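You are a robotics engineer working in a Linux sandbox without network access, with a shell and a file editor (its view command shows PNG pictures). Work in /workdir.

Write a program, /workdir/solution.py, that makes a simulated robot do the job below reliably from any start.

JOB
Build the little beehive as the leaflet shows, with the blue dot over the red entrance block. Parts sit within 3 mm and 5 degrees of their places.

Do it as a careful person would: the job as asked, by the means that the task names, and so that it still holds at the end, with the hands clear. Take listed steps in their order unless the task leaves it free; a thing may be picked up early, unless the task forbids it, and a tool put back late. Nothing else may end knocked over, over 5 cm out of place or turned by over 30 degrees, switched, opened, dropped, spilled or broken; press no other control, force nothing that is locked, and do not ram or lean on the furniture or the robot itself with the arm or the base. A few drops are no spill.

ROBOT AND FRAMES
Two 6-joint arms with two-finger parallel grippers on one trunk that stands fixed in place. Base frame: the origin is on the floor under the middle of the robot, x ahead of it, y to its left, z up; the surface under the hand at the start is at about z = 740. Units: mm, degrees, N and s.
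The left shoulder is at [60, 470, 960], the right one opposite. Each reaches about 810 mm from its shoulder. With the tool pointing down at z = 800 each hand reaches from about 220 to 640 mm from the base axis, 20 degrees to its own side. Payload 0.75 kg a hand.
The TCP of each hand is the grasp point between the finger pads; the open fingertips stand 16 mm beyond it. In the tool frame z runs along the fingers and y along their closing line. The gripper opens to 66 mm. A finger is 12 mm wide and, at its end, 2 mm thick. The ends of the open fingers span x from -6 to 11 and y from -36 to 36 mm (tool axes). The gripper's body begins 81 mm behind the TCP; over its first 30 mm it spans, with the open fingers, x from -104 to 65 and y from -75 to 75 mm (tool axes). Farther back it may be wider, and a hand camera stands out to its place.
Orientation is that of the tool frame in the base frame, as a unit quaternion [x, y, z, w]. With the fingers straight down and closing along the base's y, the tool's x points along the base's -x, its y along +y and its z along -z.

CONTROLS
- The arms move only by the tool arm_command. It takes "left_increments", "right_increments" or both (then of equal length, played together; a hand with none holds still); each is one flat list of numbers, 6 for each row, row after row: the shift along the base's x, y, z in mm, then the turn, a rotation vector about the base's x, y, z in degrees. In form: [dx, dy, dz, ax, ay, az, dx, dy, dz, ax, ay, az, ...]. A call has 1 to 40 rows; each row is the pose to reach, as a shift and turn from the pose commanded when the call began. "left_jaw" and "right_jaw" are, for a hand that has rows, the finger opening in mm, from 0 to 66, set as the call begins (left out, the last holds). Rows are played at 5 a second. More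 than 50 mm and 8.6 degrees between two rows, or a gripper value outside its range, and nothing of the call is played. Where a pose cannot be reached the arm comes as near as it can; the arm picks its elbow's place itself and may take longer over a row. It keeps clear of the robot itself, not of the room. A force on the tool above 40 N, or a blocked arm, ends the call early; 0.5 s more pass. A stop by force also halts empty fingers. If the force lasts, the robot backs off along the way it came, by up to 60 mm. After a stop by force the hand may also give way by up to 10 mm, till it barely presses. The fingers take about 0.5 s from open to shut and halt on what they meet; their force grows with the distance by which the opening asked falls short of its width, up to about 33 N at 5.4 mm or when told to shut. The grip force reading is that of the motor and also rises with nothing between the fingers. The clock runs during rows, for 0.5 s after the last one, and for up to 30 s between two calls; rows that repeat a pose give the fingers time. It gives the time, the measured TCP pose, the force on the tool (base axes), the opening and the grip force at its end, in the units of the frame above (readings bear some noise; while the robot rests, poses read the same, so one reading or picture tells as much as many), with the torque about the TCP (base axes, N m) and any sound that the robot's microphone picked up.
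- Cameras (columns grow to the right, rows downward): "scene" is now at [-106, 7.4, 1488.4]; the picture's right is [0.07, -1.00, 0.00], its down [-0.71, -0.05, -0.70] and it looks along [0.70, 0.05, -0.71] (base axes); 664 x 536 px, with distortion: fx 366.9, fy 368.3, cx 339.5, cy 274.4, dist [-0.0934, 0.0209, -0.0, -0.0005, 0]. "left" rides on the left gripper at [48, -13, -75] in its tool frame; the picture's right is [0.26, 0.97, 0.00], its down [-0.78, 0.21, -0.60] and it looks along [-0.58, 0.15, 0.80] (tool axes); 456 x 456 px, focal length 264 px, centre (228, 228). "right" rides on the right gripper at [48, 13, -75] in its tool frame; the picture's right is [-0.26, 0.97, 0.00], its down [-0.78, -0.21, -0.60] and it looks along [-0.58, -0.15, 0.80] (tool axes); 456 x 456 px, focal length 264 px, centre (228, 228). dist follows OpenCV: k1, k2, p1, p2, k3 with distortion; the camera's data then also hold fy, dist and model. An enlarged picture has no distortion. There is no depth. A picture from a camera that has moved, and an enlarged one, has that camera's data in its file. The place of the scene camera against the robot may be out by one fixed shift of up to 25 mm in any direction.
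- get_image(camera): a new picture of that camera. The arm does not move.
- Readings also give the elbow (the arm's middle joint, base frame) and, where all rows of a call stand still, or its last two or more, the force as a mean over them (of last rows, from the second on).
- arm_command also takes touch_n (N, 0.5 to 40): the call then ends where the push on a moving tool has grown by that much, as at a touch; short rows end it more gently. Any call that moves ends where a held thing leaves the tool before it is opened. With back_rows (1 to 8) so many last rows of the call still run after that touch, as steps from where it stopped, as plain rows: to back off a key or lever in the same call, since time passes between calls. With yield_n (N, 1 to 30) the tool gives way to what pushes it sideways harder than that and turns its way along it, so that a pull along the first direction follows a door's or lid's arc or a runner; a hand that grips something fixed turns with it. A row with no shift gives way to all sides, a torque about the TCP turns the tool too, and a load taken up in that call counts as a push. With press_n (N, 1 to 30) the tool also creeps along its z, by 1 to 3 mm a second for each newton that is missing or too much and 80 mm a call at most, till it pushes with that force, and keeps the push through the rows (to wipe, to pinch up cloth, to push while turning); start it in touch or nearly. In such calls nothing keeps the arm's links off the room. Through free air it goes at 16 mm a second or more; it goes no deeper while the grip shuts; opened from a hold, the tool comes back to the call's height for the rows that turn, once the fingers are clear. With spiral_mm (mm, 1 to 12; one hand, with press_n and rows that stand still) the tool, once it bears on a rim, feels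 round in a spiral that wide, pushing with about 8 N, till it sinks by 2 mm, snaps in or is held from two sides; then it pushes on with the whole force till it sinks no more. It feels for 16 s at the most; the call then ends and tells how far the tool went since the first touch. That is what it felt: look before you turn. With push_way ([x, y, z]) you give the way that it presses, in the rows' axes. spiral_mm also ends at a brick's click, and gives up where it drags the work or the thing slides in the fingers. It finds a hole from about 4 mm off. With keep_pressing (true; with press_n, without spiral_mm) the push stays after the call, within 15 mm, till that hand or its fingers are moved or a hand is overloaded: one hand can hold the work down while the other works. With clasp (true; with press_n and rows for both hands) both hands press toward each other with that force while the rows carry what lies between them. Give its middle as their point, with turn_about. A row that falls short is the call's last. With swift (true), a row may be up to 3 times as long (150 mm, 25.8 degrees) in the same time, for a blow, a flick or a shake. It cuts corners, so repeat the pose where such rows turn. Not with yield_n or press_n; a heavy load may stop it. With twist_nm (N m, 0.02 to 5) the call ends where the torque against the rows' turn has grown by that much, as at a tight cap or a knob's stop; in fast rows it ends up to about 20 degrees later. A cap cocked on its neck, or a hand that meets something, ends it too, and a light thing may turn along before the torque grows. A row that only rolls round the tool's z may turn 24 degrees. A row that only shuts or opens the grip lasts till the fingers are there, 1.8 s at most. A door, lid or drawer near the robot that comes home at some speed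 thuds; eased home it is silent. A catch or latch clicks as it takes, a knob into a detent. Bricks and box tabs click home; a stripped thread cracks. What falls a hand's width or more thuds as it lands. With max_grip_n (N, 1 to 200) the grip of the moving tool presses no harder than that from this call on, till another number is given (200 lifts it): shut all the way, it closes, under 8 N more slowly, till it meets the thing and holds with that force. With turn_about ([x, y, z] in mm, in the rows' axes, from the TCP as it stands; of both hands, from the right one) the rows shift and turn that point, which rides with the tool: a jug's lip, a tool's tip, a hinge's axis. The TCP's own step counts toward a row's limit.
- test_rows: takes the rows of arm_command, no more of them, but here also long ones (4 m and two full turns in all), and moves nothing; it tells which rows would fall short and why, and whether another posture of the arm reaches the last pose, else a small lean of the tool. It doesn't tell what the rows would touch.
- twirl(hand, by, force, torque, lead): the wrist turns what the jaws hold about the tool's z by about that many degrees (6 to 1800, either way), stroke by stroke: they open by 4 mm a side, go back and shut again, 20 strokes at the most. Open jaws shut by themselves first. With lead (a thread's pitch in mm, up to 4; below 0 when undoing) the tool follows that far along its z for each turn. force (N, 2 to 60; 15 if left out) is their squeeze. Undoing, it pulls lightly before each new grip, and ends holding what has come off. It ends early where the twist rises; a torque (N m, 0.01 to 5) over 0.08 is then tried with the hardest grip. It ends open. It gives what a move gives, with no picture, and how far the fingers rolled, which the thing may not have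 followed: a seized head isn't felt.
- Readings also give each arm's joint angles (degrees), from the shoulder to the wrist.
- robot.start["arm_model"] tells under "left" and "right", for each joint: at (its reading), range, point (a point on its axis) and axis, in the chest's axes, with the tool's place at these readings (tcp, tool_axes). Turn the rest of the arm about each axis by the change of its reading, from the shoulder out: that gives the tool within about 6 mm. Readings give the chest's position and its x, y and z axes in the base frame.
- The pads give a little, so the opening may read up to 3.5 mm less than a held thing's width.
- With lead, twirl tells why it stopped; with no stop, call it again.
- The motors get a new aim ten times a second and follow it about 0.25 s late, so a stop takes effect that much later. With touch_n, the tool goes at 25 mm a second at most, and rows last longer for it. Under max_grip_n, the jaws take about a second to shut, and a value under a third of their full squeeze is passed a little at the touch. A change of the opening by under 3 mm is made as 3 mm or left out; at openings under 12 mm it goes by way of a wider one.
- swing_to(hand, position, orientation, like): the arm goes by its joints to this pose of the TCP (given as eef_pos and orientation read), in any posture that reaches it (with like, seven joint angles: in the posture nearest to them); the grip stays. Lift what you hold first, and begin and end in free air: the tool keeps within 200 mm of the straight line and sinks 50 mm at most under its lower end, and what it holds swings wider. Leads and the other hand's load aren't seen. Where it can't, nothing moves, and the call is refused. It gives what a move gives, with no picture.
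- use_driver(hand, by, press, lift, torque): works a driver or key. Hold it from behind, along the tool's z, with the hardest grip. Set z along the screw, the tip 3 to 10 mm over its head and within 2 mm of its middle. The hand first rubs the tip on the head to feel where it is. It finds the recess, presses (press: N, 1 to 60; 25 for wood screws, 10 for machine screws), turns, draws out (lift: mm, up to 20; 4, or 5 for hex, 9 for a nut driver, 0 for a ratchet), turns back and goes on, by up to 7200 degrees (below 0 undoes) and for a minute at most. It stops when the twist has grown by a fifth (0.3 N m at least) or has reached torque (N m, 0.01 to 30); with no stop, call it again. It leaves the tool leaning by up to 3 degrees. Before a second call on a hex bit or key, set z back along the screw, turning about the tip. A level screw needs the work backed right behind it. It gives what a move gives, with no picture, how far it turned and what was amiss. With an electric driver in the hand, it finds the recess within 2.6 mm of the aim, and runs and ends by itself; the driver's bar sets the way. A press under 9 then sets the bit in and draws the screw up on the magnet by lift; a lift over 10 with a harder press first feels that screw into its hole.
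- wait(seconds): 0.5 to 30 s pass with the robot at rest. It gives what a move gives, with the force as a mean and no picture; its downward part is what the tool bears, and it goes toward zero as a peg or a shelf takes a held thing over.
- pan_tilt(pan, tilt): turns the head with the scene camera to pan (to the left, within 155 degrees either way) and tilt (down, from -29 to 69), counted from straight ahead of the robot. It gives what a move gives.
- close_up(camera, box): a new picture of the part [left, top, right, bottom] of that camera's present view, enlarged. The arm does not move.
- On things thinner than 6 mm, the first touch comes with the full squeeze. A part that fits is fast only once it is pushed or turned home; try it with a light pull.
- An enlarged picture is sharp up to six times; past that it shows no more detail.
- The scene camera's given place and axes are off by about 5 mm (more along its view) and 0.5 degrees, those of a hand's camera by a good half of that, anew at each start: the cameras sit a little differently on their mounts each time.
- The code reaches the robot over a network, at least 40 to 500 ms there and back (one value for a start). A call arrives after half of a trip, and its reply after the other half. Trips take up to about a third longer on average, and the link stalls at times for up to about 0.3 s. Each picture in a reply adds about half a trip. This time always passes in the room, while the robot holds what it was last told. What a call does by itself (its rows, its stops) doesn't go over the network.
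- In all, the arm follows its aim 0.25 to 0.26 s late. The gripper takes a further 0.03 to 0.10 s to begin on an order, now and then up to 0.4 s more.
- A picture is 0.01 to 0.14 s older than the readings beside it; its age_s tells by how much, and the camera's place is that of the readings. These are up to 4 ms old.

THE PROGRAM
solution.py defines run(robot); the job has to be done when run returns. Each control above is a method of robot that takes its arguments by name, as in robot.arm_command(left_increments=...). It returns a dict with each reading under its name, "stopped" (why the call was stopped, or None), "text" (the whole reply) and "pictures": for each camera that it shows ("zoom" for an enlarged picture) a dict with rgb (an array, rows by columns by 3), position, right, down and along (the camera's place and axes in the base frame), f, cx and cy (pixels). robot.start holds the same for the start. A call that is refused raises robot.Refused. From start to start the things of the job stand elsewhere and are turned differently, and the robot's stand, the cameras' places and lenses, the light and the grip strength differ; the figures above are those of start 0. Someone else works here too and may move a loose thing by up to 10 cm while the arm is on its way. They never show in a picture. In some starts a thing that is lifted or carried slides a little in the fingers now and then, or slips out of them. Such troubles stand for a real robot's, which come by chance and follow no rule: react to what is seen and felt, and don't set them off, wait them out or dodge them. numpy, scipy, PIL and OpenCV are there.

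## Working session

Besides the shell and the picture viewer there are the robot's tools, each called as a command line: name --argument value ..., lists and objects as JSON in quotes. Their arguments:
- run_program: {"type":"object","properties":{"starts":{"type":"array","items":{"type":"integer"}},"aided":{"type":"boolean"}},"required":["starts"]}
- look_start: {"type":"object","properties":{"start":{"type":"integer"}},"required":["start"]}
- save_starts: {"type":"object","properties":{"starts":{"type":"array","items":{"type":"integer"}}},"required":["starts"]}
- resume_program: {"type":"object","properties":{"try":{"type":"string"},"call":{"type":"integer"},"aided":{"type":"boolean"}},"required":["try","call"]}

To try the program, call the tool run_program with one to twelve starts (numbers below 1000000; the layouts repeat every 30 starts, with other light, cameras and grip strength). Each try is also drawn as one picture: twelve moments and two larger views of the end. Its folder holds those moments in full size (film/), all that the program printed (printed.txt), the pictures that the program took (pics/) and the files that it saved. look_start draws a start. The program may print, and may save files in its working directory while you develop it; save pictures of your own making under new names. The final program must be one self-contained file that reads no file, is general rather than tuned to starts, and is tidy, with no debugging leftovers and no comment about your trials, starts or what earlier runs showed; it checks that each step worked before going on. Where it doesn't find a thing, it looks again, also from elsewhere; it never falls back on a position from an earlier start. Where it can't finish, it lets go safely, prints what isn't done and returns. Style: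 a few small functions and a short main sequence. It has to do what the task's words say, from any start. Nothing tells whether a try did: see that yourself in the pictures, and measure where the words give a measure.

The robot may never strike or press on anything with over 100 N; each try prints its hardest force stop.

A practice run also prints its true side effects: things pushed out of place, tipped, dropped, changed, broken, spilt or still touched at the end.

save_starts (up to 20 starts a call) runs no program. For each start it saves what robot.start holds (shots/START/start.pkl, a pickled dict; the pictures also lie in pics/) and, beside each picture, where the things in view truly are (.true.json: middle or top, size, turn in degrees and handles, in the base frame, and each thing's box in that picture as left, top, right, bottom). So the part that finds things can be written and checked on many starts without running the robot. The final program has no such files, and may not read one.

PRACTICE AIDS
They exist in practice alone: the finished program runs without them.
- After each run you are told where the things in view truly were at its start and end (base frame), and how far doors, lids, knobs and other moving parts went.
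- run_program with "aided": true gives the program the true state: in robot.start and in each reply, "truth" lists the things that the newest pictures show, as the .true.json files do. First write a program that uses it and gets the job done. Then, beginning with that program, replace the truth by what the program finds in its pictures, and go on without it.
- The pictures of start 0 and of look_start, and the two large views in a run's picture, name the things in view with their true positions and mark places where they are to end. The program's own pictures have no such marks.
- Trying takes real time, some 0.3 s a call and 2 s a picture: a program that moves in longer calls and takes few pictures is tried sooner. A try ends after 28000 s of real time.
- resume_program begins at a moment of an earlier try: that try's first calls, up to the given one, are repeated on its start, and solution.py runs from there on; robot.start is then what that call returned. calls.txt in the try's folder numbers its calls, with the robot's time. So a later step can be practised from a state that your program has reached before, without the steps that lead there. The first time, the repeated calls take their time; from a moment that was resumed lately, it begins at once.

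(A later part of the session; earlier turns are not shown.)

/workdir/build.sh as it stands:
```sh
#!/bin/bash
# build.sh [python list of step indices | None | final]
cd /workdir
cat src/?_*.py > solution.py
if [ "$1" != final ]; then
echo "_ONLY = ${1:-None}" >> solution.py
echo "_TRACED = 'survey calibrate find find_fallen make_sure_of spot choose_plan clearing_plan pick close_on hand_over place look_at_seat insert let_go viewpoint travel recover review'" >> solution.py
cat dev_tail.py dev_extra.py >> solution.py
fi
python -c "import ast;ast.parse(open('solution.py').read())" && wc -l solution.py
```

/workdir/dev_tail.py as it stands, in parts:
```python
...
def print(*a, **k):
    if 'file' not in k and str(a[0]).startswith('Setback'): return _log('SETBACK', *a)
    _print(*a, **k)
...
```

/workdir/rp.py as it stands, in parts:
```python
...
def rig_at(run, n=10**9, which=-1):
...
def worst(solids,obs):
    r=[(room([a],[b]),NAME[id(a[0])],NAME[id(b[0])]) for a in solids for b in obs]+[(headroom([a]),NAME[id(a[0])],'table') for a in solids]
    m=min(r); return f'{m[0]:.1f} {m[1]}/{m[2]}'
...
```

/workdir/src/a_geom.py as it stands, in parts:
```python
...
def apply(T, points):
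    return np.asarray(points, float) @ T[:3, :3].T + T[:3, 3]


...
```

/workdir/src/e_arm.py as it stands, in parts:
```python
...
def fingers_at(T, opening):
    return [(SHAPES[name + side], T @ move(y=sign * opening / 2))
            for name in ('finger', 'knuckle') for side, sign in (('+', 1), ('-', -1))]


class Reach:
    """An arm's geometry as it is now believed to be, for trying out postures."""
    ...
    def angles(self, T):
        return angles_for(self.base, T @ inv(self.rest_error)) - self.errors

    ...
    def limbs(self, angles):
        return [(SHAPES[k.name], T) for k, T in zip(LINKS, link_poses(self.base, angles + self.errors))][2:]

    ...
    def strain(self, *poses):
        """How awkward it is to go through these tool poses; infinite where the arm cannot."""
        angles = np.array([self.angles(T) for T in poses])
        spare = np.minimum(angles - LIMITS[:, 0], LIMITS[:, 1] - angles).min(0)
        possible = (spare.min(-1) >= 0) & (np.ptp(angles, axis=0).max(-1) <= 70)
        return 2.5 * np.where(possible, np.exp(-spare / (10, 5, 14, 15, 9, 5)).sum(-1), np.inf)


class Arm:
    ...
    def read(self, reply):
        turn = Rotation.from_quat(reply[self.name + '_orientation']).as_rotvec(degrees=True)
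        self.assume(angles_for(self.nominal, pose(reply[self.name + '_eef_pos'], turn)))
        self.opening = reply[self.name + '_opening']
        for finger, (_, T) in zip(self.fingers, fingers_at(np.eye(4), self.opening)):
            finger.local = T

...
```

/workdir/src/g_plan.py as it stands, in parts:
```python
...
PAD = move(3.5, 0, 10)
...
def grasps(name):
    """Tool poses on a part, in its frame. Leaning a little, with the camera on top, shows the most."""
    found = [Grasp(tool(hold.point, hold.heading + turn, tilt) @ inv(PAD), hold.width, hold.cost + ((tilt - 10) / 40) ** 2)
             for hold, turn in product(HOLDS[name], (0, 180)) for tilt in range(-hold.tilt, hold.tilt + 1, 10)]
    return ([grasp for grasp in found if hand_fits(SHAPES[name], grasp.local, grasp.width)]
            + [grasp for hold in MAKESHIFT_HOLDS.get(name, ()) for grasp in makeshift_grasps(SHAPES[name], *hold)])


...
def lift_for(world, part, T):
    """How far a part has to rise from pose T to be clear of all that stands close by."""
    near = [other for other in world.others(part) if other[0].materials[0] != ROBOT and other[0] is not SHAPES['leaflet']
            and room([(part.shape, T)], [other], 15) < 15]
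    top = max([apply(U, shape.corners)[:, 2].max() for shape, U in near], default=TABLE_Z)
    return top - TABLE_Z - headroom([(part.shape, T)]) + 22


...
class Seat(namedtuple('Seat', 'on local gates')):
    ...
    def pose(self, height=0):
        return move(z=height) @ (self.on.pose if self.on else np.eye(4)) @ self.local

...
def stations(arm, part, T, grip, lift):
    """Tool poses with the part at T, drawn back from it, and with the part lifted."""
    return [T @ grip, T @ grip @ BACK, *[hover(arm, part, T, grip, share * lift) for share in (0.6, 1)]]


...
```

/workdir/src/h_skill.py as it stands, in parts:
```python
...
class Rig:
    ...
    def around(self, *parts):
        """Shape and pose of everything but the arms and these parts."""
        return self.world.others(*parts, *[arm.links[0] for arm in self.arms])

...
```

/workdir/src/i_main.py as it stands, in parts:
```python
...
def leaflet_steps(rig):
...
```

run_program --starts '[174,175,176,177,178,179,180,181,182,183,184,185]'

```text
start 174: the program ran to its end; ended at 1456 s after 640 calls; force stops 0; side effects: none; picture: runs/028_start174/film.png
truly, at the start (base frame, mm): hive floor middle [495.0, 108.0, 766.0], turned -176.0 degrees; entrance block middle [308.0, 61.0, 748.0], turned 155.0 degrees; hive box middle [582.0, 392.0, 795.0], turned -95.0 degrees; queen screen middle [549.0, -285.0, 813.0], turned -86.0 degrees; bee feeder middle [503.0, -371.0, 797.0], turned 2.0 degrees; comb frame middle [534.0, -81.0, 803.0], turned -86.0 degrees; comb frame middle [537.0, -121.0, 803.0], turned -86.0 degrees; comb frame middle [540.0, -161.0, 803.0], turned -86.0 degrees; comb frame middle [543.0, -201.0, 803.0], turned -86.0 degrees; comb frame middle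 [546.0, -241.0, 803.0], turned -86.0 degrees; cover board middle [344.0, -190.0, 754.0], turned -94.0 degrees; hive roof middle [371.0, 376.0, 778.0], turned -97.0 degrees; comb rack middle [541.0, -181.0, 755.0], turned -86.0 degrees
truly, at the end (base frame, mm): hive floor middle [496.0, 107.0, 766.0], turned -176.0 degrees; entrance block middle [493.0, 153.0, 772.0], turned 4.0 degrees; hive box middle [497.0, 96.0, 835.0], turned -176.0 degrees; comb frame middle [577.0, 101.0, 837.0], turned 4.0 degrees; cover board middle [498.0, 97.0, 899.0], turned -176.0 degrees; hive roof middle [498.0, 96.0, 913.0], turned -176.0 degrees
Setback: the right arm: stopped in row 5 (right hand): the held thing left the tool; the commanded pose is now the measured one.
The hive is built.

start 175: the program ran to its end; ended at 242 s after 105 calls; force stops 0; side effects: none; picture: runs/028_start175/film.png
truly, at the start (base frame, mm): hive floor middle [506.0, 74.0, 766.0], turned -97.0 degrees; entrance block middle [363.0, 96.0, 748.0], turned -96.0 degrees; hive box middle [675.0, 398.0, 795.0], turned -98.0 degrees; queen screen middle [519.0, -294.0, 813.0], turned -97.0 degrees; bee feeder middle [347.0, -363.0, 797.0], turned -78.0 degrees; comb frame middle [545.0, -92.0, 803.0], turned -97.0 degrees; comb frame middle [540.0, -132.0, 803.0], turned -97.0 degrees; comb frame middle [535.0, -171.0, 803.0], turned -97.0 degrees; comb frame middle [530.0, -211.0, 803.0], turned -97.0 degrees; comb frame middle [525.0, -251.0, 803.0], turned -97.0 degrees; cover board middle [379.0, -156.0, 754.0], turned -96.0 degrees; hive roof middle [454.0, 353.0, 778.0], turned 80.0 degrees; comb rack middle [532.0, -191.0, 755.0], turned -97.0 degrees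; beehive leaflet middle [745.0, 9.0, 873.0], turned -95.0 degrees
truly, at the end (base frame, mm): hive floor middle [506.0, 74.0, 766.0], turned -97.0 degrees; entrance block middle [460.0, 80.0, 772.0], turned 83.0 degrees; hive box middle [675.0, 398.0, 795.0], turned -98.0 degrees; queen screen middle [519.0, -294.0, 813.0], turned -97.0 degrees; bee feeder middle [347.0, -363.0, 797.0], turned -78.0 degrees; comb frame middle [545.0, -92.0, 803.0], turned -97.0 degrees; comb frame middle [540.0, -132.0, 803.0], turned -97.0 degrees; comb frame middle [535.0, -171.0, 803.0], turned -97.0 degrees; comb frame middle [530.0, -211.0, 803.0], turned -97.0 degrees; comb frame middle [525.0, -251.0, 803.0], turned -97.0 degrees; cover board middle [379.0, -156.0, 754.0], turned -96.0 degrees; hive roof middle [454.0, 353.0, 778.0], turned 80.0 degrees
Setback: no hand can bring the box to its place.
Setback: no hand can bring the box to its place.
Setback: no hand can bring the box to its place.
Setback: no hand can bring the box to its place.
Setback: no hand can bring the box to its place.
Setback: no hand can bring the box to its place.
Setback: no hand can bring the box to its place.
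Setback: no hand can bring the box to its place.
Setback: no hand can bring the box to its place.
Not in place: box, screen, feeder, frame, frame, frame, frame, frame, board, roof.

start 176: the program ran to its end; ended at 1094 s after 542 calls; force stops 0; side effects: none; picture: runs/028_start176/film.png
truly, at the start (base frame, mm): hive floor middle [417.0, 2.0, 766.0], turned -90.0 degrees; entrance block middle [256.0, -49.0, 748.0], turned 122.0 degrees; hive box middle [505.0, 286.0, 795.0], turned -95.0 degrees; queen screen middle [453.0, -369.0, 813.0], turned -93.0 degrees; bee feeder middle [268.0, -506.0, 797.0], turned -57.0 degrees; comb frame middle [462.0, -165.0, 803.0], turned -93.0 degrees; comb frame middle [460.0, -205.0, 803.0], turned -93.0 degrees; comb frame middle [458.0, -245.0, 803.0], turned -93.0 degrees; comb frame middle [456.0, -285.0, 803.0], turned -93.0 degrees; comb frame middle [455.0, -325.0, 803.0], turned -93.0 degrees; cover board middle [284.0, -268.0, 754.0], turned -80.0 degrees; hive roof middle [307.0, 336.0, 778.0], turned -89.0 degrees; comb rack middle [457.0, -265.0, 755.0], turned -93.0 degrees; beehive leaflet middle [678.0, -71.0, 873.0], turned -89.0 degrees
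truly, at the end (base frame, mm): hive floor middle [418.0, 1.0, 766.0], turned -89.0 degrees; entrance block middle [371.0, 1.0, 772.0], turned 90.0 degrees; hive box middle [429.0, 2.0, 835.0], turned -90.0 degrees; comb frame middle [429.0, 81.0, 837.0], turned 90.0 degrees; comb frame middle [429.0, -31.0, 837.0], turned -90.0 degrees; cover board middle [429.0, 2.0, 899.0], turned 90.0 degrees; hive roof middle [429.0, 1.0, 913.0], turned 90.0 degrees
Setback: the roof is not where it was.
The hive is built.

start 177: the program ran to its end; ended at 1348 s after 556 calls; force stops 0; side effects: none; picture: runs/028_start177/film.png
truly, at the start (base frame, mm): hive floor middle [472.0, 146.0, 766.0], turned 177.0 degrees; entrance block middle [271.0, 202.0, 748.0], turned 180.0 degrees; hive box middle [627.0, 482.0, 795.0], turned 169.0 degrees; queen screen middle [456.0, -187.0, 813.0], turned -105.0 degrees; bee feeder middle [426.0, -287.0, 797.0], turned 79.0 degrees; comb frame middle [509.0, 10.0, 803.0], turned -105.0 degrees; comb frame middle [499.0, -29.0, 803.0], turned -105.0 degrees; comb frame middle [488.0, -68.0, 803.0], turned -105.0 degrees; comb frame middle [478.0, -106.0, 803.0], turned -105.0 degrees; comb frame middle [468.0, -145.0, 803.0], turned -105.0 degrees; cover board middle [288.0, -83.0, 754.0], turned -98.0 degrees; hive roof middle [352.0, 486.0, 778.0], turned -88.0 degrees; comb rack middle [483.0, -87.0, 755.0], turned -105.0 degrees; beehive leaflet middle [715.0, 93.0, 873.0], turned -95.0 degrees
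truly, at the end (base frame, mm): hive floor middle [471.0, 146.0, 766.0], turned 177.0 degrees; entrance block middle [474.0, 192.0, 772.0], turned -3.0 degrees; hive box middle [471.0, 136.0, 835.0], turned 177.0 degrees; comb frame middle [523.0, 133.0, 837.0], turned 177.0 degrees; comb frame middle [468.0, 136.0, 837.0], turned -3.0 degrees; cover board middle [472.0, 136.0, 899.0], turned -3.0 degrees; hive roof middle [472.0, 136.0, 913.0], turned -3.0 degrees
The hive is built.

start 178: the program ran to its end; ended at 1450 s after 607 calls; force stops 0; side effects: none; picture: runs/028_start178/film.png
truly, at the start (base frame, mm): hive floor middle [454.0, 82.0, 766.0], turned -99.0 degrees; entrance block middle [291.0, 161.0, 748.0], turned -87.0 degrees; hive box middle [570.0, 361.0, 795.0], turned -88.0 degrees; queen screen middle [478.0, -290.0, 813.0], turned -96.0 degrees; bee feeder middle [526.0, -367.0, 797.0], turned 83.0 degrees; comb frame middle [500.0, -88.0, 803.0], turned -96.0 degrees; comb frame middle [496.0, -128.0, 803.0], turned -96.0 degrees; comb frame middle [492.0, -167.0, 803.0], turned -96.0 degrees; comb frame middle [487.0, -207.0, 803.0], turned -96.0 degrees; comb frame middle [483.0, -247.0, 803.0], turned -96.0 degrees; cover board middle [293.0, -174.0, 754.0], turned -97.0 degrees; hive roof middle [389.0, 366.0, 778.0], turned -94.0 degrees; comb rack middle [490.0, -187.0, 755.0], turned -96.0 degrees; beehive leaflet middle [749.0, 35.0, 873.0], turned -93.0 degrees
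truly, at the end (base frame, mm): hive floor middle [454.0, 82.0, 766.0], turned -99.0 degrees; entrance block middle [408.0, 88.0, 772.0], turned 81.0 degrees; hive box middle [465.0, 79.0, 835.0], turned -99.0 degrees; comb frame middle [461.0, 47.0, 837.0], turned 81.0 degrees; comb frame middle [477.0, 158.0, 837.0], turned 81.0 degrees; cover board middle [465.0, 79.0, 899.0], turned 81.0 degrees; hive roof middle [465.0, 79.0, 913.0], turned 81.0 degrees
The hive is built.

start 179: the program ran to its end; ended at 1449 s after 621 calls; force stops 0; side effects: none; picture: runs/028_start179/film.png
truly, at the start (base frame, mm): hive floor middle [403.0, 159.0, 766.0], turned -87.0 degrees; entrance block middle [524.0, 250.0, 748.0], turned -61.0 degrees; hive box middle [492.0, 430.0, 795.0], turned -90.0 degrees; queen screen middle [512.0, -256.0, 813.0], turned -87.0 degrees; bee feeder middle [273.0, 130.0, 797.0], turned -8.0 degrees; comb frame middle [503.0, -53.0, 803.0], turned -87.0 degrees; comb frame middle [505.0, -93.0, 803.0], turned -87.0 degrees; comb frame middle [507.0, -133.0, 803.0], turned -87.0 degrees; comb frame middle [509.0, -173.0, 803.0], turned -87.0 degrees; comb frame middle [511.0, -213.0, 803.0], turned -87.0 degrees; cover board middle [349.0, -117.0, 754.0], turned -80.0 degrees; hive roof middle [292.0, 461.0, 778.0], turned -83.0 degrees; comb rack middle [508.0, -153.0, 755.0], turned -87.0 degrees; beehive leaflet middle [725.0, 91.0, 873.0], turned -101.0 degrees
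truly, at the end (base frame, mm): hive floor middle [403.0, 159.0, 766.0], turned -87.0 degrees; entrance block middle [356.0, 157.0, 772.0], turned -87.0 degrees; hive box middle [415.0, 159.0, 835.0], turned -87.0 degrees; bee feeder middle [419.0, 85.0, 821.0], turned 93.0 degrees; comb frame middle [412.0, 212.0, 837.0], turned 93.0 degrees; cover board middle [415.0, 159.0, 899.0], turned -87.0 degrees; hive roof middle [415.0, 159.0, 913.0], turned 93.0 degrees
The hive is built.

start 180: the program ran to its end; ended at 1425 s after 582 calls; force stops 0; side effects: none; picture: runs/028_start180/film.png
truly, at the start (base frame, mm): hive floor middle [481.0, 81.0, 766.0], turned -92.0 degrees; entrance block middle [620.0, 116.0, 748.0], turned 123.0 degrees; hive box middle [585.0, 387.0, 795.0], turned -92.0 degrees; queen screen middle [562.0, -317.0, 813.0], turned -98.0 degrees; bee feeder middle [433.0, -406.0, 797.0], turned -73.0 degrees; comb frame middle [592.0, -115.0, 803.0], turned -98.0 degrees; comb frame middle [586.0, -155.0, 803.0], turned -98.0 degrees; comb frame middle [580.0, -195.0, 803.0], turned -98.0 degrees; comb frame middle [574.0, -234.0, 803.0], turned -98.0 degrees; comb frame middle [568.0, -274.0, 803.0], turned -98.0 degrees; cover board middle [406.0, -189.0, 754.0], turned -87.0 degrees; hive roof middle [396.0, 354.0, 778.0], turned -97.0 degrees; comb rack middle [577.0, -214.0, 755.0], turned -98.0 degrees
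truly, at the end (base frame, mm): hive floor middle [481.0, 81.0, 766.0], turned -92.0 degrees; entrance block middle [435.0, 84.0, 772.0], turned 88.0 degrees; hive box middle [492.0, 80.0, 835.0], turned -92.0 degrees; comb frame middle [495.0, 159.0, 837.0], turned 88.0 degrees; cover board middle [492.0, 81.0, 899.0], turned 87.0 degrees; hive roof middle [491.0, 80.0, 913.0], turned 87.0 degrees
Setback: the board is not where it was.
The hive is built.

start 181: the program ran to its end; ended at 1242 s after 565 calls; force stops 1, the hardest at 47 N; side effects: none; picture: runs/028_start181/film.png
truly, at the start (base frame, mm): hive floor middle [426.0, 24.0, 766.0], turned -177.0 degrees; entrance block middle [253.0, 40.0, 748.0], turned 88.0 degrees; hive box middle [616.0, 345.0, 795.0], turned 168.0 degrees; queen screen middle [462.0, -383.0, 813.0], turned -91.0 degrees; bee feeder middle [441.0, -469.0, 797.0], turned 61.0 degrees; comb frame middle [467.0, -179.0, 803.0], turned -91.0 degrees; comb frame middle [466.0, -219.0, 803.0], turned -91.0 degrees; comb frame middle [465.0, -259.0, 803.0], turned -91.0 degrees; comb frame middle [464.0, -299.0, 803.0], turned -91.0 degrees; comb frame middle [463.0, -339.0, 803.0], turned -91.0 degrees; cover board middle [295.0, -244.0, 754.0], turned -88.0 degrees; hive roof middle [363.0, 340.0, 778.0], turned -88.0 degrees; comb rack middle [465.0, -279.0, 755.0], turned -91.0 degrees; beehive leaflet middle [676.0, -89.0, 873.0], turned -95.0 degrees
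truly, at the end (base frame, mm): hive floor middle [385.0, 97.0, 766.0], turned 179.0 degrees; hive box middle [385.0, 87.0, 835.0], turned 179.0 degrees; comb frame middle [464.0, 87.0, 837.0], turned -1.0 degrees; cover board middle [385.0, 87.0, 899.0], turned 178.0 degrees; hive roof middle [386.0, 88.0, 913.0], turned 179.0 degrees
Setback: the left arm: stopped in row 4 (left hand): the force on the tool passed its limit at 47 N (the readings are from after the stop); the commanded pose is now the measured one.
Setback: the right arm: stopped in row 6 (right hand): the held thing left the tool; the commanded pose is now the measured one.
The hive is built.

start 182: the program ran to its end; ended at 1425 s after 547 calls; force stops 0; side effects: none; picture: runs/028_start182/film.png
truly, at the start (base frame, mm): hive floor middle [473.0, 167.0, 766.0], turned -6.0 degrees; entrance block middle [327.0, 277.0, 748.0], turned -84.0 degrees; hive box middle [594.0, 389.0, 795.0], turned -93.0 degrees; queen screen middle [531.0, -176.0, 813.0], turned -98.0 degrees; bee feeder middle [486.0, -375.0, 797.0], turned -113.0 degrees; comb frame middle [558.0, 26.0, 803.0], turned -98.0 degrees; comb frame middle [553.0, -14.0, 803.0], turned -98.0 degrees; comb frame middle [547.0, -53.0, 803.0], turned -98.0 degrees; comb frame middle [542.0, -93.0, 803.0], turned -98.0 degrees; comb frame middle [537.0, -133.0, 803.0], turned -98.0 degrees; cover board middle [356.0, -70.0, 754.0], turned -95.0 degrees; hive roof middle [407.0, 462.0, 778.0], turned -89.0 degrees; comb rack middle [545.0, -73.0, 755.0], turned -98.0 degrees; beehive leaflet middle [739.0, 26.0, 873.0], turned -97.0 degrees
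truly, at the end (base frame, mm): hive floor middle [474.0, 167.0, 766.0], turned -6.0 degrees; entrance block middle [469.0, 120.0, 772.0], turned 174.0 degrees; hive box middle [475.0, 177.0, 835.0], turned -6.0 degrees; cover board middle [476.0, 178.0, 899.0], turned -6.0 degrees; hive roof middle [476.0, 177.0, 913.0], turned 174.0 degrees
The hive is built.

start 183: the program ran to its end; ended at 1717 s after 696 calls; force stops 0; side effects: none; picture: runs/028_start183/film.png
truly, at the start (base frame, mm): hive floor middle [531.0, 180.0, 766.0], turned -102.0 degrees; entrance block middle [365.0, 168.0, 748.0], turned 120.0 degrees; hive box middle [629.0, 487.0, 795.0], turned -99.0 degrees; queen screen middle [565.0, -203.0, 813.0], turned -86.0 degrees; bee feeder middle [563.0, -291.0, 797.0], turned -68.0 degrees; comb frame middle [551.0, 1.0, 803.0], turned -86.0 degrees; comb frame middle [554.0, -39.0, 803.0], turned -86.0 degrees; comb frame middle [557.0, -79.0, 803.0], turned -86.0 degrees; comb frame middle [559.0, -119.0, 803.0], turned -86.0 degrees; comb frame middle [562.0, -159.0, 803.0], turned -86.0 degrees; cover board middle [379.0, -88.0, 754.0], turned -84.0 degrees; hive roof middle [433.0, 498.0, 778.0], turned -99.0 degrees
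truly, at the end (base frame, mm): hive floor middle [531.0, 179.0, 766.0], turned -102.0 degrees; entrance block middle [485.0, 189.0, 772.0], turned -102.0 degrees; hive box middle [542.0, 177.0, 835.0], turned -102.0 degrees; comb frame middle [558.0, 255.0, 837.0], turned 78.0 degrees; comb frame middle [535.0, 145.0, 837.0], turned 78.0 degrees; cover board middle [542.0, 177.0, 899.0], turned -102.0 degrees; hive roof middle [541.0, 177.0, 913.0], turned -103.0 degrees
Setback: the right arm: stopped in row 9 (right hand): the held thing left the tool; the commanded pose is now the measured one.
Setback: the left arm: stopped in row 15 (left hand): the held thing left the tool; the commanded pose is now the measured one.
The hive is built.

start 184: the program ran to its end; ended at 1270 s after 564 calls; force stops 0; side effects: none; picture: runs/028_start184/film.png
truly, at the start (base frame, mm): hive floor middle [438.0, 223.0, 766.0], turned -23.0 degrees; entrance block middle [259.0, 215.0, 748.0], turned -76.0 degrees; hive box middle [498.0, 492.0, 795.0], turned -86.0 degrees; queen screen middle [517.0, -166.0, 813.0], turned -81.0 degrees; bee feeder middle [337.0, -220.0, 797.0], turned 77.0 degrees; comb frame middle [487.0, 36.0, 803.0], turned -81.0 degrees; comb frame middle [493.0, -4.0, 803.0], turned -81.0 degrees; comb frame middle [499.0, -44.0, 803.0], turned -81.0 degrees; comb frame middle [505.0, -83.0, 803.0], turned -81.0 degrees; comb frame middle [511.0, -123.0, 803.0], turned -81.0 degrees; cover board middle [307.0, -31.0, 754.0], turned -89.0 degrees; hive roof middle [294.0, 514.0, 778.0], turned -87.0 degrees; comb rack middle [502.0, -63.0, 755.0], turned -81.0 degrees
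truly, at the end (base frame, mm): hive floor middle [439.0, 223.0, 766.0], turned -24.0 degrees; entrance block middle [421.0, 180.0, 772.0], turned -24.0 degrees; hive box middle [444.0, 232.0, 835.0], turned -24.0 degrees; comb frame middle [370.0, 264.0, 837.0], turned 156.0 degrees; comb frame middle [473.0, 219.0, 837.0], turned 156.0 degrees; comb frame middle [397.0, 253.0, 837.0], turned -24.0 degrees; comb frame middle [448.0, 230.0, 837.0], turned -23.0 degrees; cover board middle [444.0, 231.0, 899.0], turned -24.0 degrees; hive roof middle [444.0, 232.0, 913.0], turned -24.0 degrees
The hive is built.

start 185: the program ran to its end; ended at 1284 s after 578 calls; force stops 0; side effects: none; picture: runs/028_start185/film.png
truly, at the start (base frame, mm): hive floor middle [409.0, 118.0, 766.0], turned 84.0 degrees; entrance block middle [272.0, 53.0, 748.0], turned 73.0 degrees; hive box middle [478.0, 408.0, 795.0], turned -85.0 degrees; queen screen middle [536.0, -274.0, 813.0], turned -84.0 degrees; bee feeder middle [418.0, -360.0, 797.0], turned -12.0 degrees; comb frame middle [514.0, -71.0, 803.0], turned -84.0 degrees; comb frame middle [518.0, -111.0, 803.0], turned -84.0 degrees; comb frame middle [522.0, -151.0, 803.0], turned -84.0 degrees; comb frame middle [527.0, -190.0, 803.0], turned -84.0 degrees; comb frame middle [531.0, -230.0, 803.0], turned -84.0 degrees; cover board middle [367.0, -156.0, 754.0], turned -80.0 degrees; hive roof middle [276.0, 383.0, 778.0], turned -82.0 degrees; comb rack middle [524.0, -171.0, 755.0], turned -84.0 degrees; beehive leaflet middle [727.0, 129.0, 873.0], turned -81.0 degrees
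truly, at the end (base frame, mm): hive floor middle [409.0, 118.0, 766.0], turned 85.0 degrees; entrance block middle [457.0, 113.0, 772.0], turned 85.0 degrees; hive box middle [399.0, 118.0, 835.0], turned 85.0 degrees; cover board middle [399.0, 119.0, 899.0], turned -95.0 degrees; hive roof middle [399.0, 118.0, 913.0], turned 84.0 degrees
Setback: the box is not where it was.
The hive is built.
```

```bash
cd /workdir; cat pv.py; cat why.py; ls runs/028_start175 runs/028_start181; ls runs/028_start175/pics | wc -l; grep -n -i "stop" runs/028_start181/calls.txt | head; sed -n 1,60p ksim.py | cut -c1-220 | head -40
```

```text
# pv.py run from to [cols] : pictures of an unlogged run by call number
import sys,glob,os,cv2,numpy as np
def pics(run):
    d=glob.glob('/workdir/runs/*'+run)[0]
    fs=sorted((f for f in glob.glob(d+'/pics/*.png') if '/000_' not in f),key=lambda f:int(os.path.basename(f).split('_')[0]))
    ns=[int(l.split()[0]) for l in open(d+'/calls.txt') if l.split()[-1] in('get_image','close_up')]
    return dict(zip(ns,fs))
def mont(L,h=330,W=1700):
    ims=[]
    for n,f in L:
        im=cv2.imread(f); im=cv2.resize(im,(im.shape[1]*h//len(im),h),interpolation=cv2.INTER_AREA); cv2.putText(im,str(n),(4,16),0,.55,(0,255,255),1,cv2.LINE_AA); ims.append(im)
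    rows=[[]]
    for i in ims:
        if sum(c.shape[1] for c in rows[-1])+i.shape[1]>W: rows.append([])
        rows[-1].append(i)
    rows=[np.hstack(r) for r in rows]; W=max(r.shape[1] for r in rows)
    cv2.imwrite('/workdir/pics/a.png',np.vstack([np.pad(r,((0,0),(0,W-r.shape[1]),(0,0))) for r in rows]))
if __name__=='__main__':
    mont([(n,f) for n,f in pics(sys.argv[1]).items() if int(sys.argv[2])<=n<=int(sys.argv[3])])
import sys; A=sys.argv[1:]; __name__='x'; exec(open('/workdir/tplan.py').read())
NAME={id(v):k for k,v in SHAPES.items()}
def worst(solids,obs):
    r=[(room([a],[b]),NAME[id(a[0])],NAME[id(b[0])]) for a in solids for b in obs]+[(headroom([a]),NAME[id(a[0])],'table') for a in solids]
    m=min(r); return f'{m[0]:.1f} {m[1]}/{m[2]}'
rig=fake_rig(int(A[0]))
for k,(parts,seat) in enumerate(leaflet_steps(rig)):
    part=parts.pop(0)
    if k==int(A[1]):
        obs=rig.around(part)
        for nm,T in (('take',part.pose),('leave',seat.pose())):
            if nm not in A[2:]: continue
            for arm in rig.arms:
                r=Reach(arm)
                for g in grasps(part):
                    P=stations(arm,part,T,g.local,lift_for(rig.world,part,T)); c=r.strain(*P)
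                    if r.strain(P[0])<np.inf:
                        print(nm,arm.name[0],g.width,apply(g.local@PAD,(0,0,0)).round(),f'tilt {np.degrees(np.arcsin(g.local[2,0])):.0f} strain {c:.1f}',[round(float(r.strain(p)),1) for p in P],r.angles(P[0]).round(),'|',
                          worst([s for U in P for s in r.limbs(r.angles(U))+fingers_at(U,g.width+6)[2:]],obs),'|',worst([s for U in P for s in fingers_at(U,g.width+6)[:2]],obs))
        break
    rig.world.put(part,seat.pose(),seat.on)
runs/028_start175:
calls.txt
film
film.png
pics
printed.txt
solution.py

runs/028_start181:
calls.txt
film
film.png
pics
printed.txt
solution.py
88
# kinematic dry run: ksim.py "layouts" seed [shove]
exec(open('dv.py').read())
class NoRobot:
    Refused=KeyError
    def __init__(s,st): s.start=st
    def wait(s,**k): return None
def fake_rig(s):
    st=pickle.load(open(f'shots/{s}/start.pkl','rb')); rig=Rig.__new__(Rig); rig.setbacks=0; rig.troubles=(Trouble,); w=rig.world=World(); rb=NoRobot(st)
    Arm.read=_read; rig.arms=[Arm(rb,w,n,None) for n in ('left','right')]; Arm.read=lambda s,r:None
    w.add('trunk',parent=rig.arms[0].base)
    rig.scene=Camera(rb,'scene',w.add('eye',campose(st['pictures']['scene'])))
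    TR=truth(s); names=[n for n,T in TR]
    if 'block' not in names: TR.append(('block',move(205,180,740)@rz(80)))
    if 'leaflet' not in names: TR.append(('leaflet',move(790,dict(TR)['floor'][1,3]-40,740)@rz(-90)))
    B=[w.add(n,T,None,np.zeros(6)) for n,T in TR]; rig.things={b.name:b for b in B if b.name!='frame'}
    rig.frames=sorted([b for b in B if b.name=='frame'],key=lambda b:-b.pose[1,3])
    w.table=pickle.load(open('tables.pkl','rb'))[s]; rig.ground=safe_ground(w.table,B)
    for f in rig.frames+[rig.things['screen']]: w.put(f,f.pose,rig.things['rack'])
    for a in rig.arms:
        a.base.local=a.base.local@move(*RNG.normal(0,(3,3,1.5))); a.assume(a.rest)
        for k,b in zip(LINKS,a.links): b.local=b.local@pose(turn=np.multiply(k.axis,RNG.normal(0,k.error)))
    return rig
_read=Arm.read; OUT=[]; STAT={}
def _play(s,path,free=True,**k):
    P=np.array(path); over=np.maximum(LIMITS[:,0]-P,P-LIMITS[:,1]).max(0)
    if over.max()>1: OUT.append(f'LIMIT{over.argmax()}:{over.max():.0f}')
    if s.load: r=Reach(s); STAT['z']=max(STAT['z'],*[r.pose(q)[2,3] for q in path[::3]]); STAT['rows']+=len(path)
    s.assume(path[-1])
def _grip(s,jaw):
    s.opening=jaw or s.expect-1
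    for finger,(_,T) in zip(s.fingers,fingers_at(np.eye(4),s.opening)): finger.local=T
Arm.play,Arm.grip=_play,_grip
_close=close_on
def close_on(rig,arm,part,grasp,jaw): arm.expect=grasp.width; _close(rig,arm,part,grasp,jaw)
watch_part=look_at_seat=review=lambda *a:None
def gdesc(v):
    G=v.grasp.local; return f"{v.reach.arm.name[0]}{v.grasp.width:.0f}"+'M'*int(v.grasp.cost>=6.9)+f'S{v.grasp.slant}'*bool(v.grasp.slant)
_carry=carry
def carry(rig,o,p):
    if isinstance(p,Drag):
```

View /workdir/runs/028_start181/film.png

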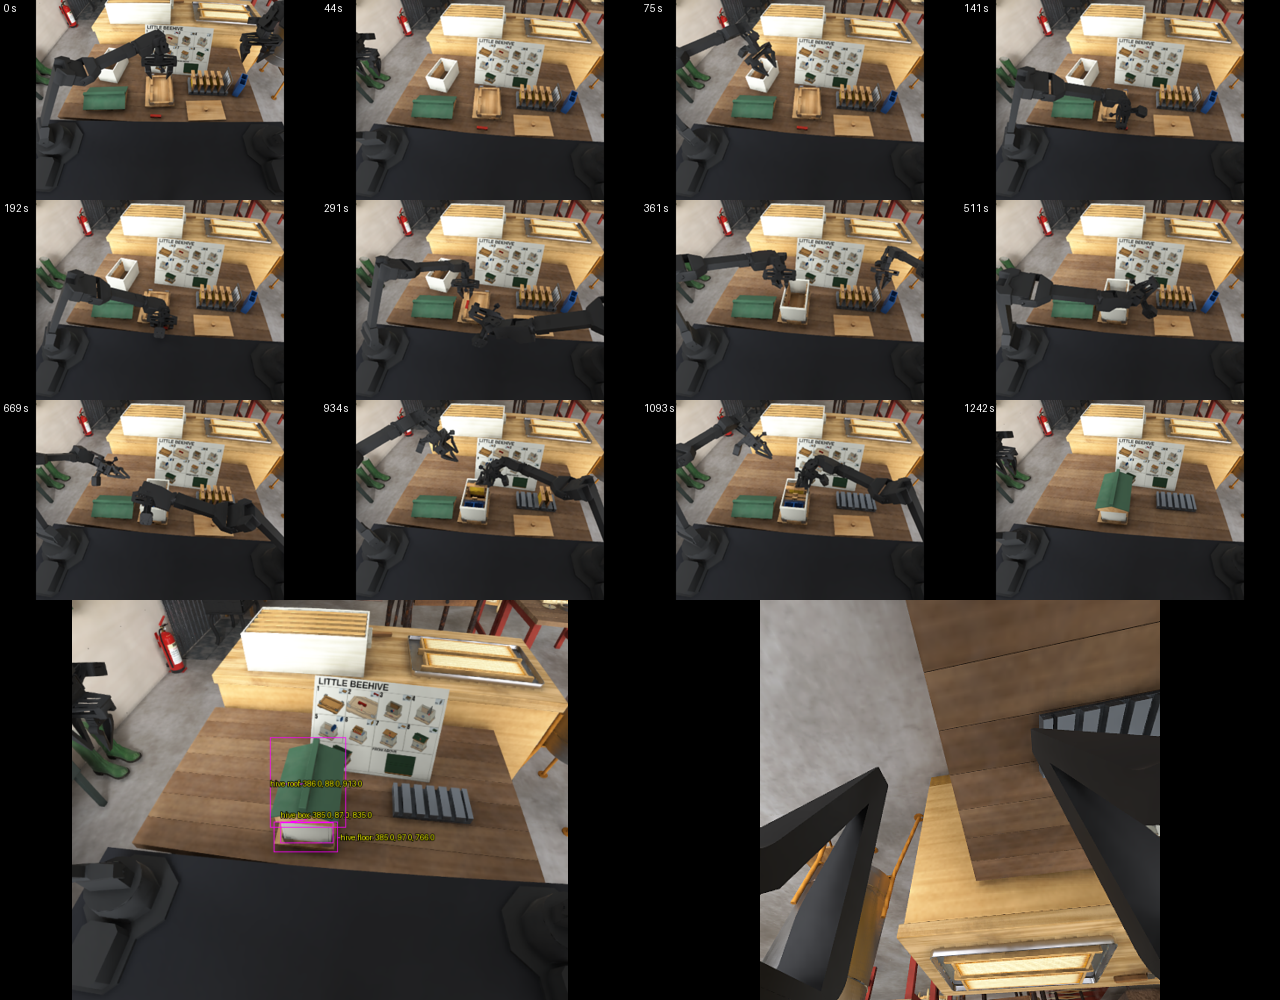

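View /workdir/runs/028_start175/film.png

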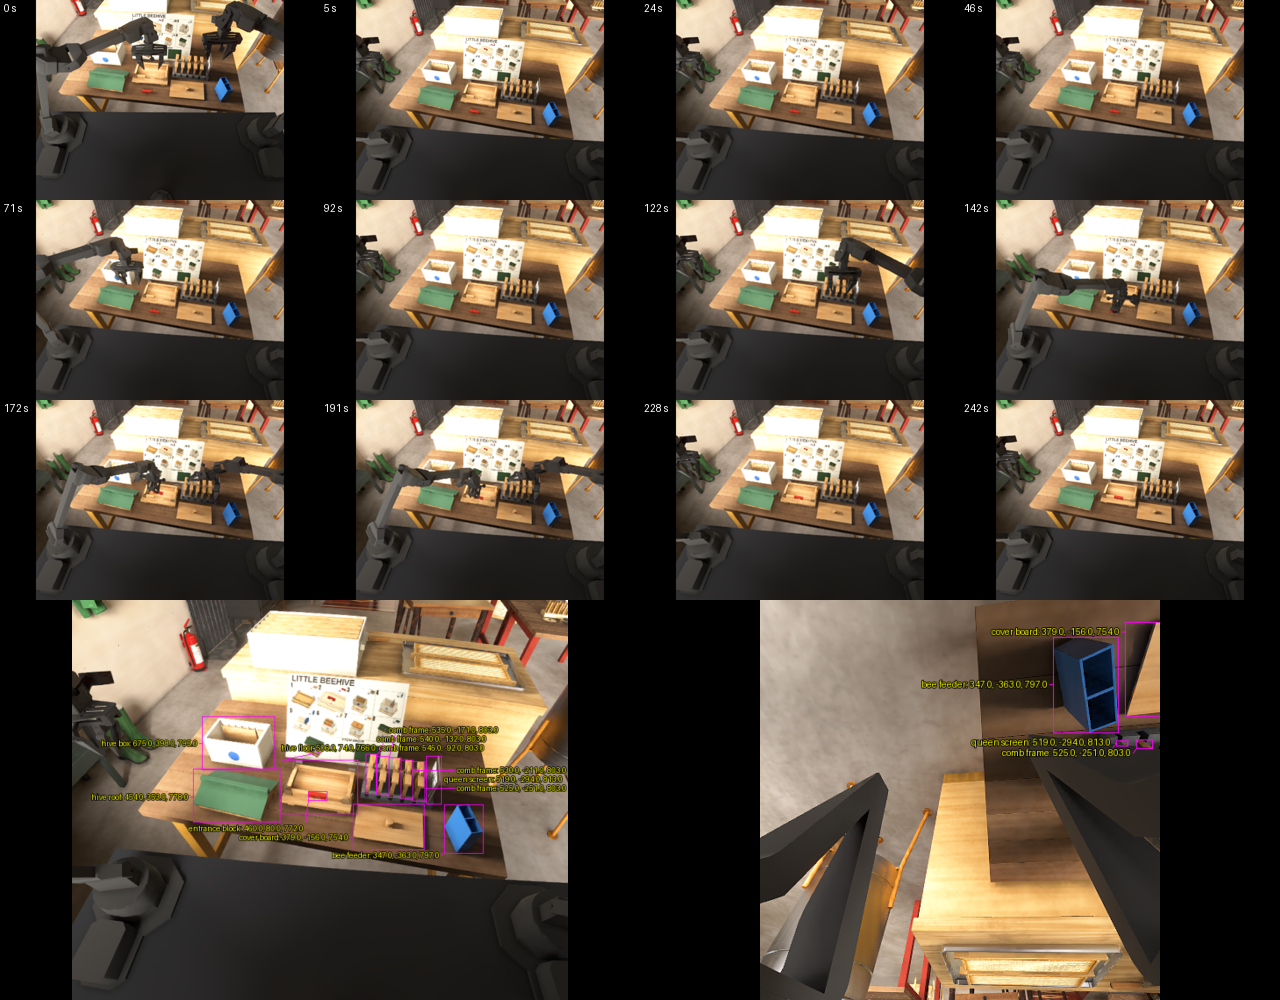

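```bash
cd /workdir; sed -n 33,62p runs/028_start181/calls.txt | awk '{printf "%s:%s:%s ", $1,$2,substr($4,1,5)}'; echo; python pv.py 028_start181 33 56; ./build.sh "[0,1]"
```

```text
33:130.8:arm_c 34:130.9:close 35:141.4:arm_c 36:142.6:arm_c 37:142.6:close 38:142.7:close 39:144.7:arm_c 40:146.0:arm_c 41:147.4:arm_c 42:148.7:arm_c 43:149.7:wait 44:150.8:wait 45:151.9:arm_c 46:154.3:arm_c 47:160.7:arm_c 48:160.8:close 49:161.0:close 50:166.7:close 51:181.9:arm_c 52:184.5:arm_c 53:185.7:arm_c 54:185.8:close 55:185.8:close 56:187.6:arm_c 57:187.7:close 58:187.8:close 59:189.7:arm_c 60:190.7:arm_c 61:191.7:arm_c 62:192.6:arm_c 
2053 solution.py
```

View /workdir/pics/a.png

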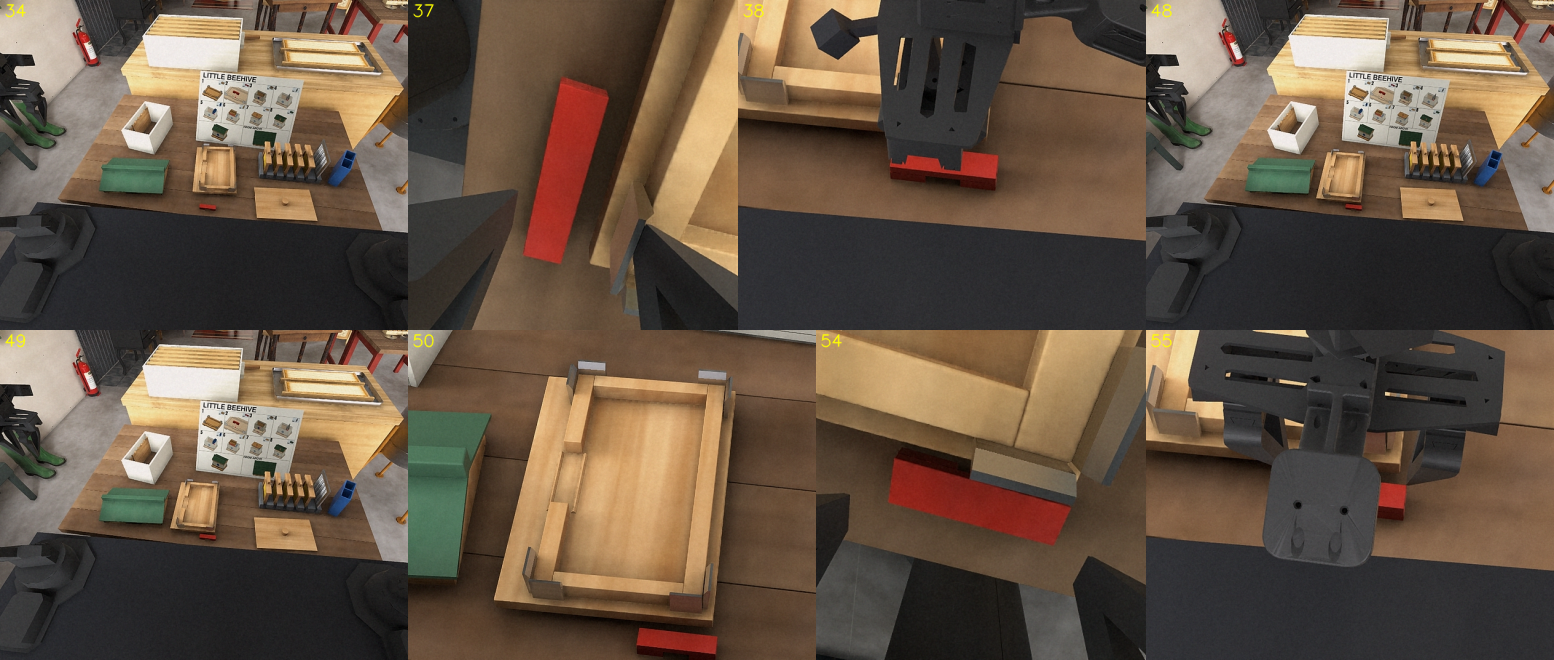

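run_program --starts '[175,181]' --aided true

```text
start 175: the program ran to its end; ended at 234 s after 107 calls; force stops 0; side effects: none; picture: runs/029_start175/film.png
truly, at the start (base frame, mm): hive floor middle [506.0, 74.0, 766.0], turned -97.0 degrees; entrance block middle [363.0, 96.0, 748.0], turned -96.0 degrees; hive box middle [675.0, 398.0, 795.0], turned -98.0 degrees; queen screen middle [519.0, -294.0, 813.0], turned -97.0 degrees; bee feeder middle [347.0, -363.0, 797.0], turned -78.0 degrees; comb frame middle [545.0, -92.0, 803.0], turned -97.0 degrees; comb frame middle [540.0, -132.0, 803.0], turned -97.0 degrees; comb frame middle [535.0, -171.0, 803.0], turned -97.0 degrees; comb frame middle [530.0, -211.0, 803.0], turned -97.0 degrees; comb frame middle [525.0, -251.0, 803.0], turned -97.0 degrees; cover board middle [379.0, -156.0, 754.0], turned -96.0 degrees; hive roof middle [454.0, 353.0, 778.0], turned 80.0 degrees; comb rack middle [532.0, -191.0, 755.0], turned -97.0 degrees; beehive leaflet middle [745.0, 9.0, 873.0], turned -95.0 degrees
truly, at the end (base frame, mm): hive floor middle [506.0, 74.0, 766.0], turned -97.0 degrees; entrance block middle [460.0, 79.0, 772.0], turned 83.0 degrees; hive box middle [675.0, 398.0, 795.0], turned -98.0 degrees; queen screen middle [519.0, -294.0, 813.0], turned -97.0 degrees; bee feeder middle [347.0, -363.0, 797.0], turned -78.0 degrees; comb frame middle [545.0, -92.0, 803.0], turned -97.0 degrees; comb frame middle [540.0, -132.0, 803.0], turned -97.0 degrees; comb frame middle [535.0, -171.0, 803.0], turned -97.0 degrees; comb frame middle [530.0, -211.0, 803.0], turned -97.0 degrees; comb frame middle [525.0, -251.0, 803.0], turned -97.0 degrees; cover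 board middle [379.0, -156.0, 754.0], turned -96.0 degrees; hive roof middle [454.0, 353.0, 778.0], turned 80.0 degrees
Not in place: box.
calls 107 time 233.5 cpu 59

start 181: the program ran to its end; ended at 267 s after 119 calls; force stops 0; side effects: none; picture: runs/029_start181/film.png
truly, at the start (base frame, mm): hive floor middle [426.0, 24.0, 766.0], turned -177.0 degrees; entrance block middle [253.0, 40.0, 748.0], turned 88.0 degrees; hive box middle [616.0, 345.0, 795.0], turned 168.0 degrees; queen screen middle [462.0, -383.0, 813.0], turned -91.0 degrees; bee feeder middle [441.0, -469.0, 797.0], turned 61.0 degrees; comb frame middle [467.0, -179.0, 803.0], turned -91.0 degrees; comb frame middle [466.0, -219.0, 803.0], turned -91.0 degrees; comb frame middle [465.0, -259.0, 803.0], turned -91.0 degrees; comb frame middle [464.0, -299.0, 803.0], turned -91.0 degrees; comb frame middle [463.0, -339.0, 803.0], turned -91.0 degrees; cover board middle [295.0, -244.0, 754.0], turned -88.0 degrees; hive roof middle [363.0, 340.0, 778.0], turned -88.0 degrees; comb rack middle [465.0, -279.0, 755.0], turned -91.0 degrees; beehive leaflet middle [676.0, -89.0, 873.0], turned -95.0 degrees
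truly, at the end (base frame, mm): hive floor middle [427.0, 24.0, 766.0], turned -178.0 degrees; hive box middle [428.0, 13.0, 835.0], turned -177.0 degrees; queen screen middle [462.0, -383.0, 813.0], turned -91.0 degrees; bee feeder middle [441.0, -469.0, 797.0], turned 61.0 degrees; comb frame middle [467.0, -179.0, 803.0], turned -91.0 degrees; comb frame middle [466.0, -219.0, 803.0], turned -91.0 degrees; comb frame middle [465.0, -259.0, 803.0], turned -91.0 degrees; comb frame middle [464.0, -299.0, 803.0], turned -91.0 degrees; comb frame middle [463.0, -339.0, 803.0], turned -91.0 degrees; cover board middle [295.0, -244.0, 754.0], turned -88.0 degrees; hive roof middle [363.0, 340.0, 778.0], turned -88.0 degrees
The hive is built.
calls 119 time 267.1 cpu 64
```

```bash
cd /workdir; grep -E "errors|END|spot|find" runs/029_start175/log.txt | cut -c1-200 | head -60; cat > t9.py <<'E'
exec(open('rp.py').read())
rig=rig_at('029_start175'); part=rig.things['box']; st=leaflet_steps(rig)[1]; obs=rig.around(part)
for nm,T in (('take',part.pose),('leave',st.seats[0].pose())):
    for arm in rig.arms:
        r=Reach(arm)
        for g in grasps('box'):
            lift=lift_for(rig.world,part,T); P=stations(arm,part,T,g.local,lift); c=r.strain(*P)
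            if r.angles(P[0])[2]>15 and abs(g.local[2,0])<.2:
                print(nm,arm.name[0],round(lift),apply(g.local@PAD,(0,0,0)).round(),f'tilt {np.degrees(np.arcsin(g.local[2,0])):.0f} strain {c:.1f}',[round(float(r.strain(p)),1) for p in P],r.angles(P[0]).round(),[round(r.angles(p)[2]) for p in P],'|',
                  worst([s for U in P for s in r.limbs(r.angles(U))+fingers_at(U,g.width+6)[2:]],obs))
E
python t9.py
```

```text
   5     5  > spot scene roof
   6     5  < spot 1.00 cpu 4.2
   6     5  > spot scene feeder
   7     5  < spot 1.00 cpu 3.2
   7     5  > spot scene leaflet
   8     5  < spot 1.00 cpu 2.1
   8     5  > spot scene box
   9     5  < spot 1.00 cpu 6.1
   9     5  > spot scene rack
  10     5  < spot 1.00 cpu 12.7
  10     5  > spot scene floor
  11     5  < spot 1.00 cpu 5.7
  11     5  > spot scene board
  12     5  < spot 1.00 cpu 3.3
  12     5  > spot scene block
  13     5  < spot 1.00 cpu 1.4
 107   234 left errors [ 0.9 -0.  -0.2 -2.8  0.2  0.3] base [ 1.9  0.3  2.1 -0.1  0.3 -0. ] sag [-0.21, -0.46, -0.03, -0.12, -0.14, -0.21] fric [0.28, 0.72, 0.38, 0.07, 0.02, 0.26]
 107   234 right errors [ 0.7  0.  -0.1 -2.9 -0.3 -1.3] base [-0.8  0.6 -0.  -0.1  0.  -0. ] sag [-0.24, -0.32, 0.06, 0.14, -0.3, -0.22] fric [0.3, 0.57, 0.29, 0.13, 0.06, 0.27]
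 107   234 END roof [462.6 359.4 739.8] [-0.1 -0.1 80.3] rel [-271.1  -95.4   -1. ] [ -0.2   0.  176.9]
 107   234 END feeder [ 357. -358.  740.] [ -0.1  -0.  -77.7] rel [ 453.7 -118.     0.5] [-0.  -0.1 18.9]
 107   234 END leaflet [758.8  14.9 740. ] [ -0.   0. -94.] rel [ 37.1 238.3   0.2] [ 0.1 -0.1  2.6]
 107   234 END box [753.3 122.6 740. ] [-0. -0. 99.] rel [-69.2 220.5  -0. ] [  -0.     0.1 -164.4]
 107   234 END rack [ 542.1 -185.2  739.7] [  0.   -0.  -97.3] rel [260.8  46.    0.1] [ 0.1 -0.2 -0.8]
 107   234 END floor [526.3  79.2 740.2] [ -0.1   0.1 -96.6] rel [ 0. -0.  0.] [ 0.  0. -0.]
 107   234 END board [ 388.8 -150.2  740.1] [ -0.  -0. -96.] rel [ 243.6 -110.3    0.2] [ 0.  -0.1  0.6]
 107   234 END block [469.8  84.8 763.1] [ -0.5   0.4 -96.6] rel [  0.8 -56.9  22.8] [-0.4  0.3  0. ]
 107   234 END screen [ 529.6 -284.6  751.9] [ -0.1   3.8 -97.3] rel [361.   45.   12.4] [ 0.   3.7 -0.7]
 107   234 END frame [555.2 -86.  751.7] [  0.1   0.1 -97.2] rel [160.7  47.7  11.9] [ 0.2 -0.  -0.6]
 107   234 END frame [ 549.9 -125.9  751.7] [  0.   -0.  -97.4] rel [201.   47.   11.9] [ 0.1 -0.1 -0.8]
 107   234 END frame [ 545.  -165.6  751.8] [  0.1   0.1 -97.3] rel [241.   46.6  12.1] [ 0.2 -0.  -0.8]
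 107   234 END frame [ 539.8 -205.3  751.8] [  0.1   0.1 -97.2] rel [281.   46.1  12.2] [ 0.2 -0.  -0.6]
 107   234 END frame [ 534.7 -244.9  751.8] [  0.1   0.2 -97.2] rel [321.   45.5  12.3] [ 0.2  0.1 -0.6]
leave l 35 [  4. -61.  95.] tilt -10 strain inf [2.0, inf, 2.7, inf] [ -49.   55.   35.   11.   96. -131.] [35, 11, 30, 26] | 30.0 cuff/block
leave l 35 [  4. -61.  95.] tilt 0 strain 1.0 [0.6, 1.0, 0.7, 0.8] [ -46.   47.   50.    3.   83. -129.] [50, 42, 48, 45] | 30.0 cuff/block
leave l 35 [  4. -61.  95.] tilt 10 strain 0.3 [0.3, 0.3, 0.3, 0.3] [ -43.   41.   62.   -5.   72. -123.] [62, 58, 59, 58] | 30.0 cuff/block
leave l 35 [  4. -61.  95.] tilt -10 strain 0.4 [0.3, 0.4, 0.3, 0.4] [-43.  42.  60.  -5.  72.  56.] [60, 56, 57, 55] | 30.0 cuff/block
leave l 35 [  4. -61.  95.] tilt 0 strain 1.3 [0.7, 1.3, 0.9, 1.0] [-46.  48.  48.   3.  84.  51.] [48, 39, 45, 42] | 30.0 cuff/block
leave l 35 [  4. -61.  95.] tilt 10 strain inf [2.8, inf, inf, inf] [-49.  58.  30.  11.  99.  49.] [30, 11, 24, 15] | 30.0 cuff/block
```

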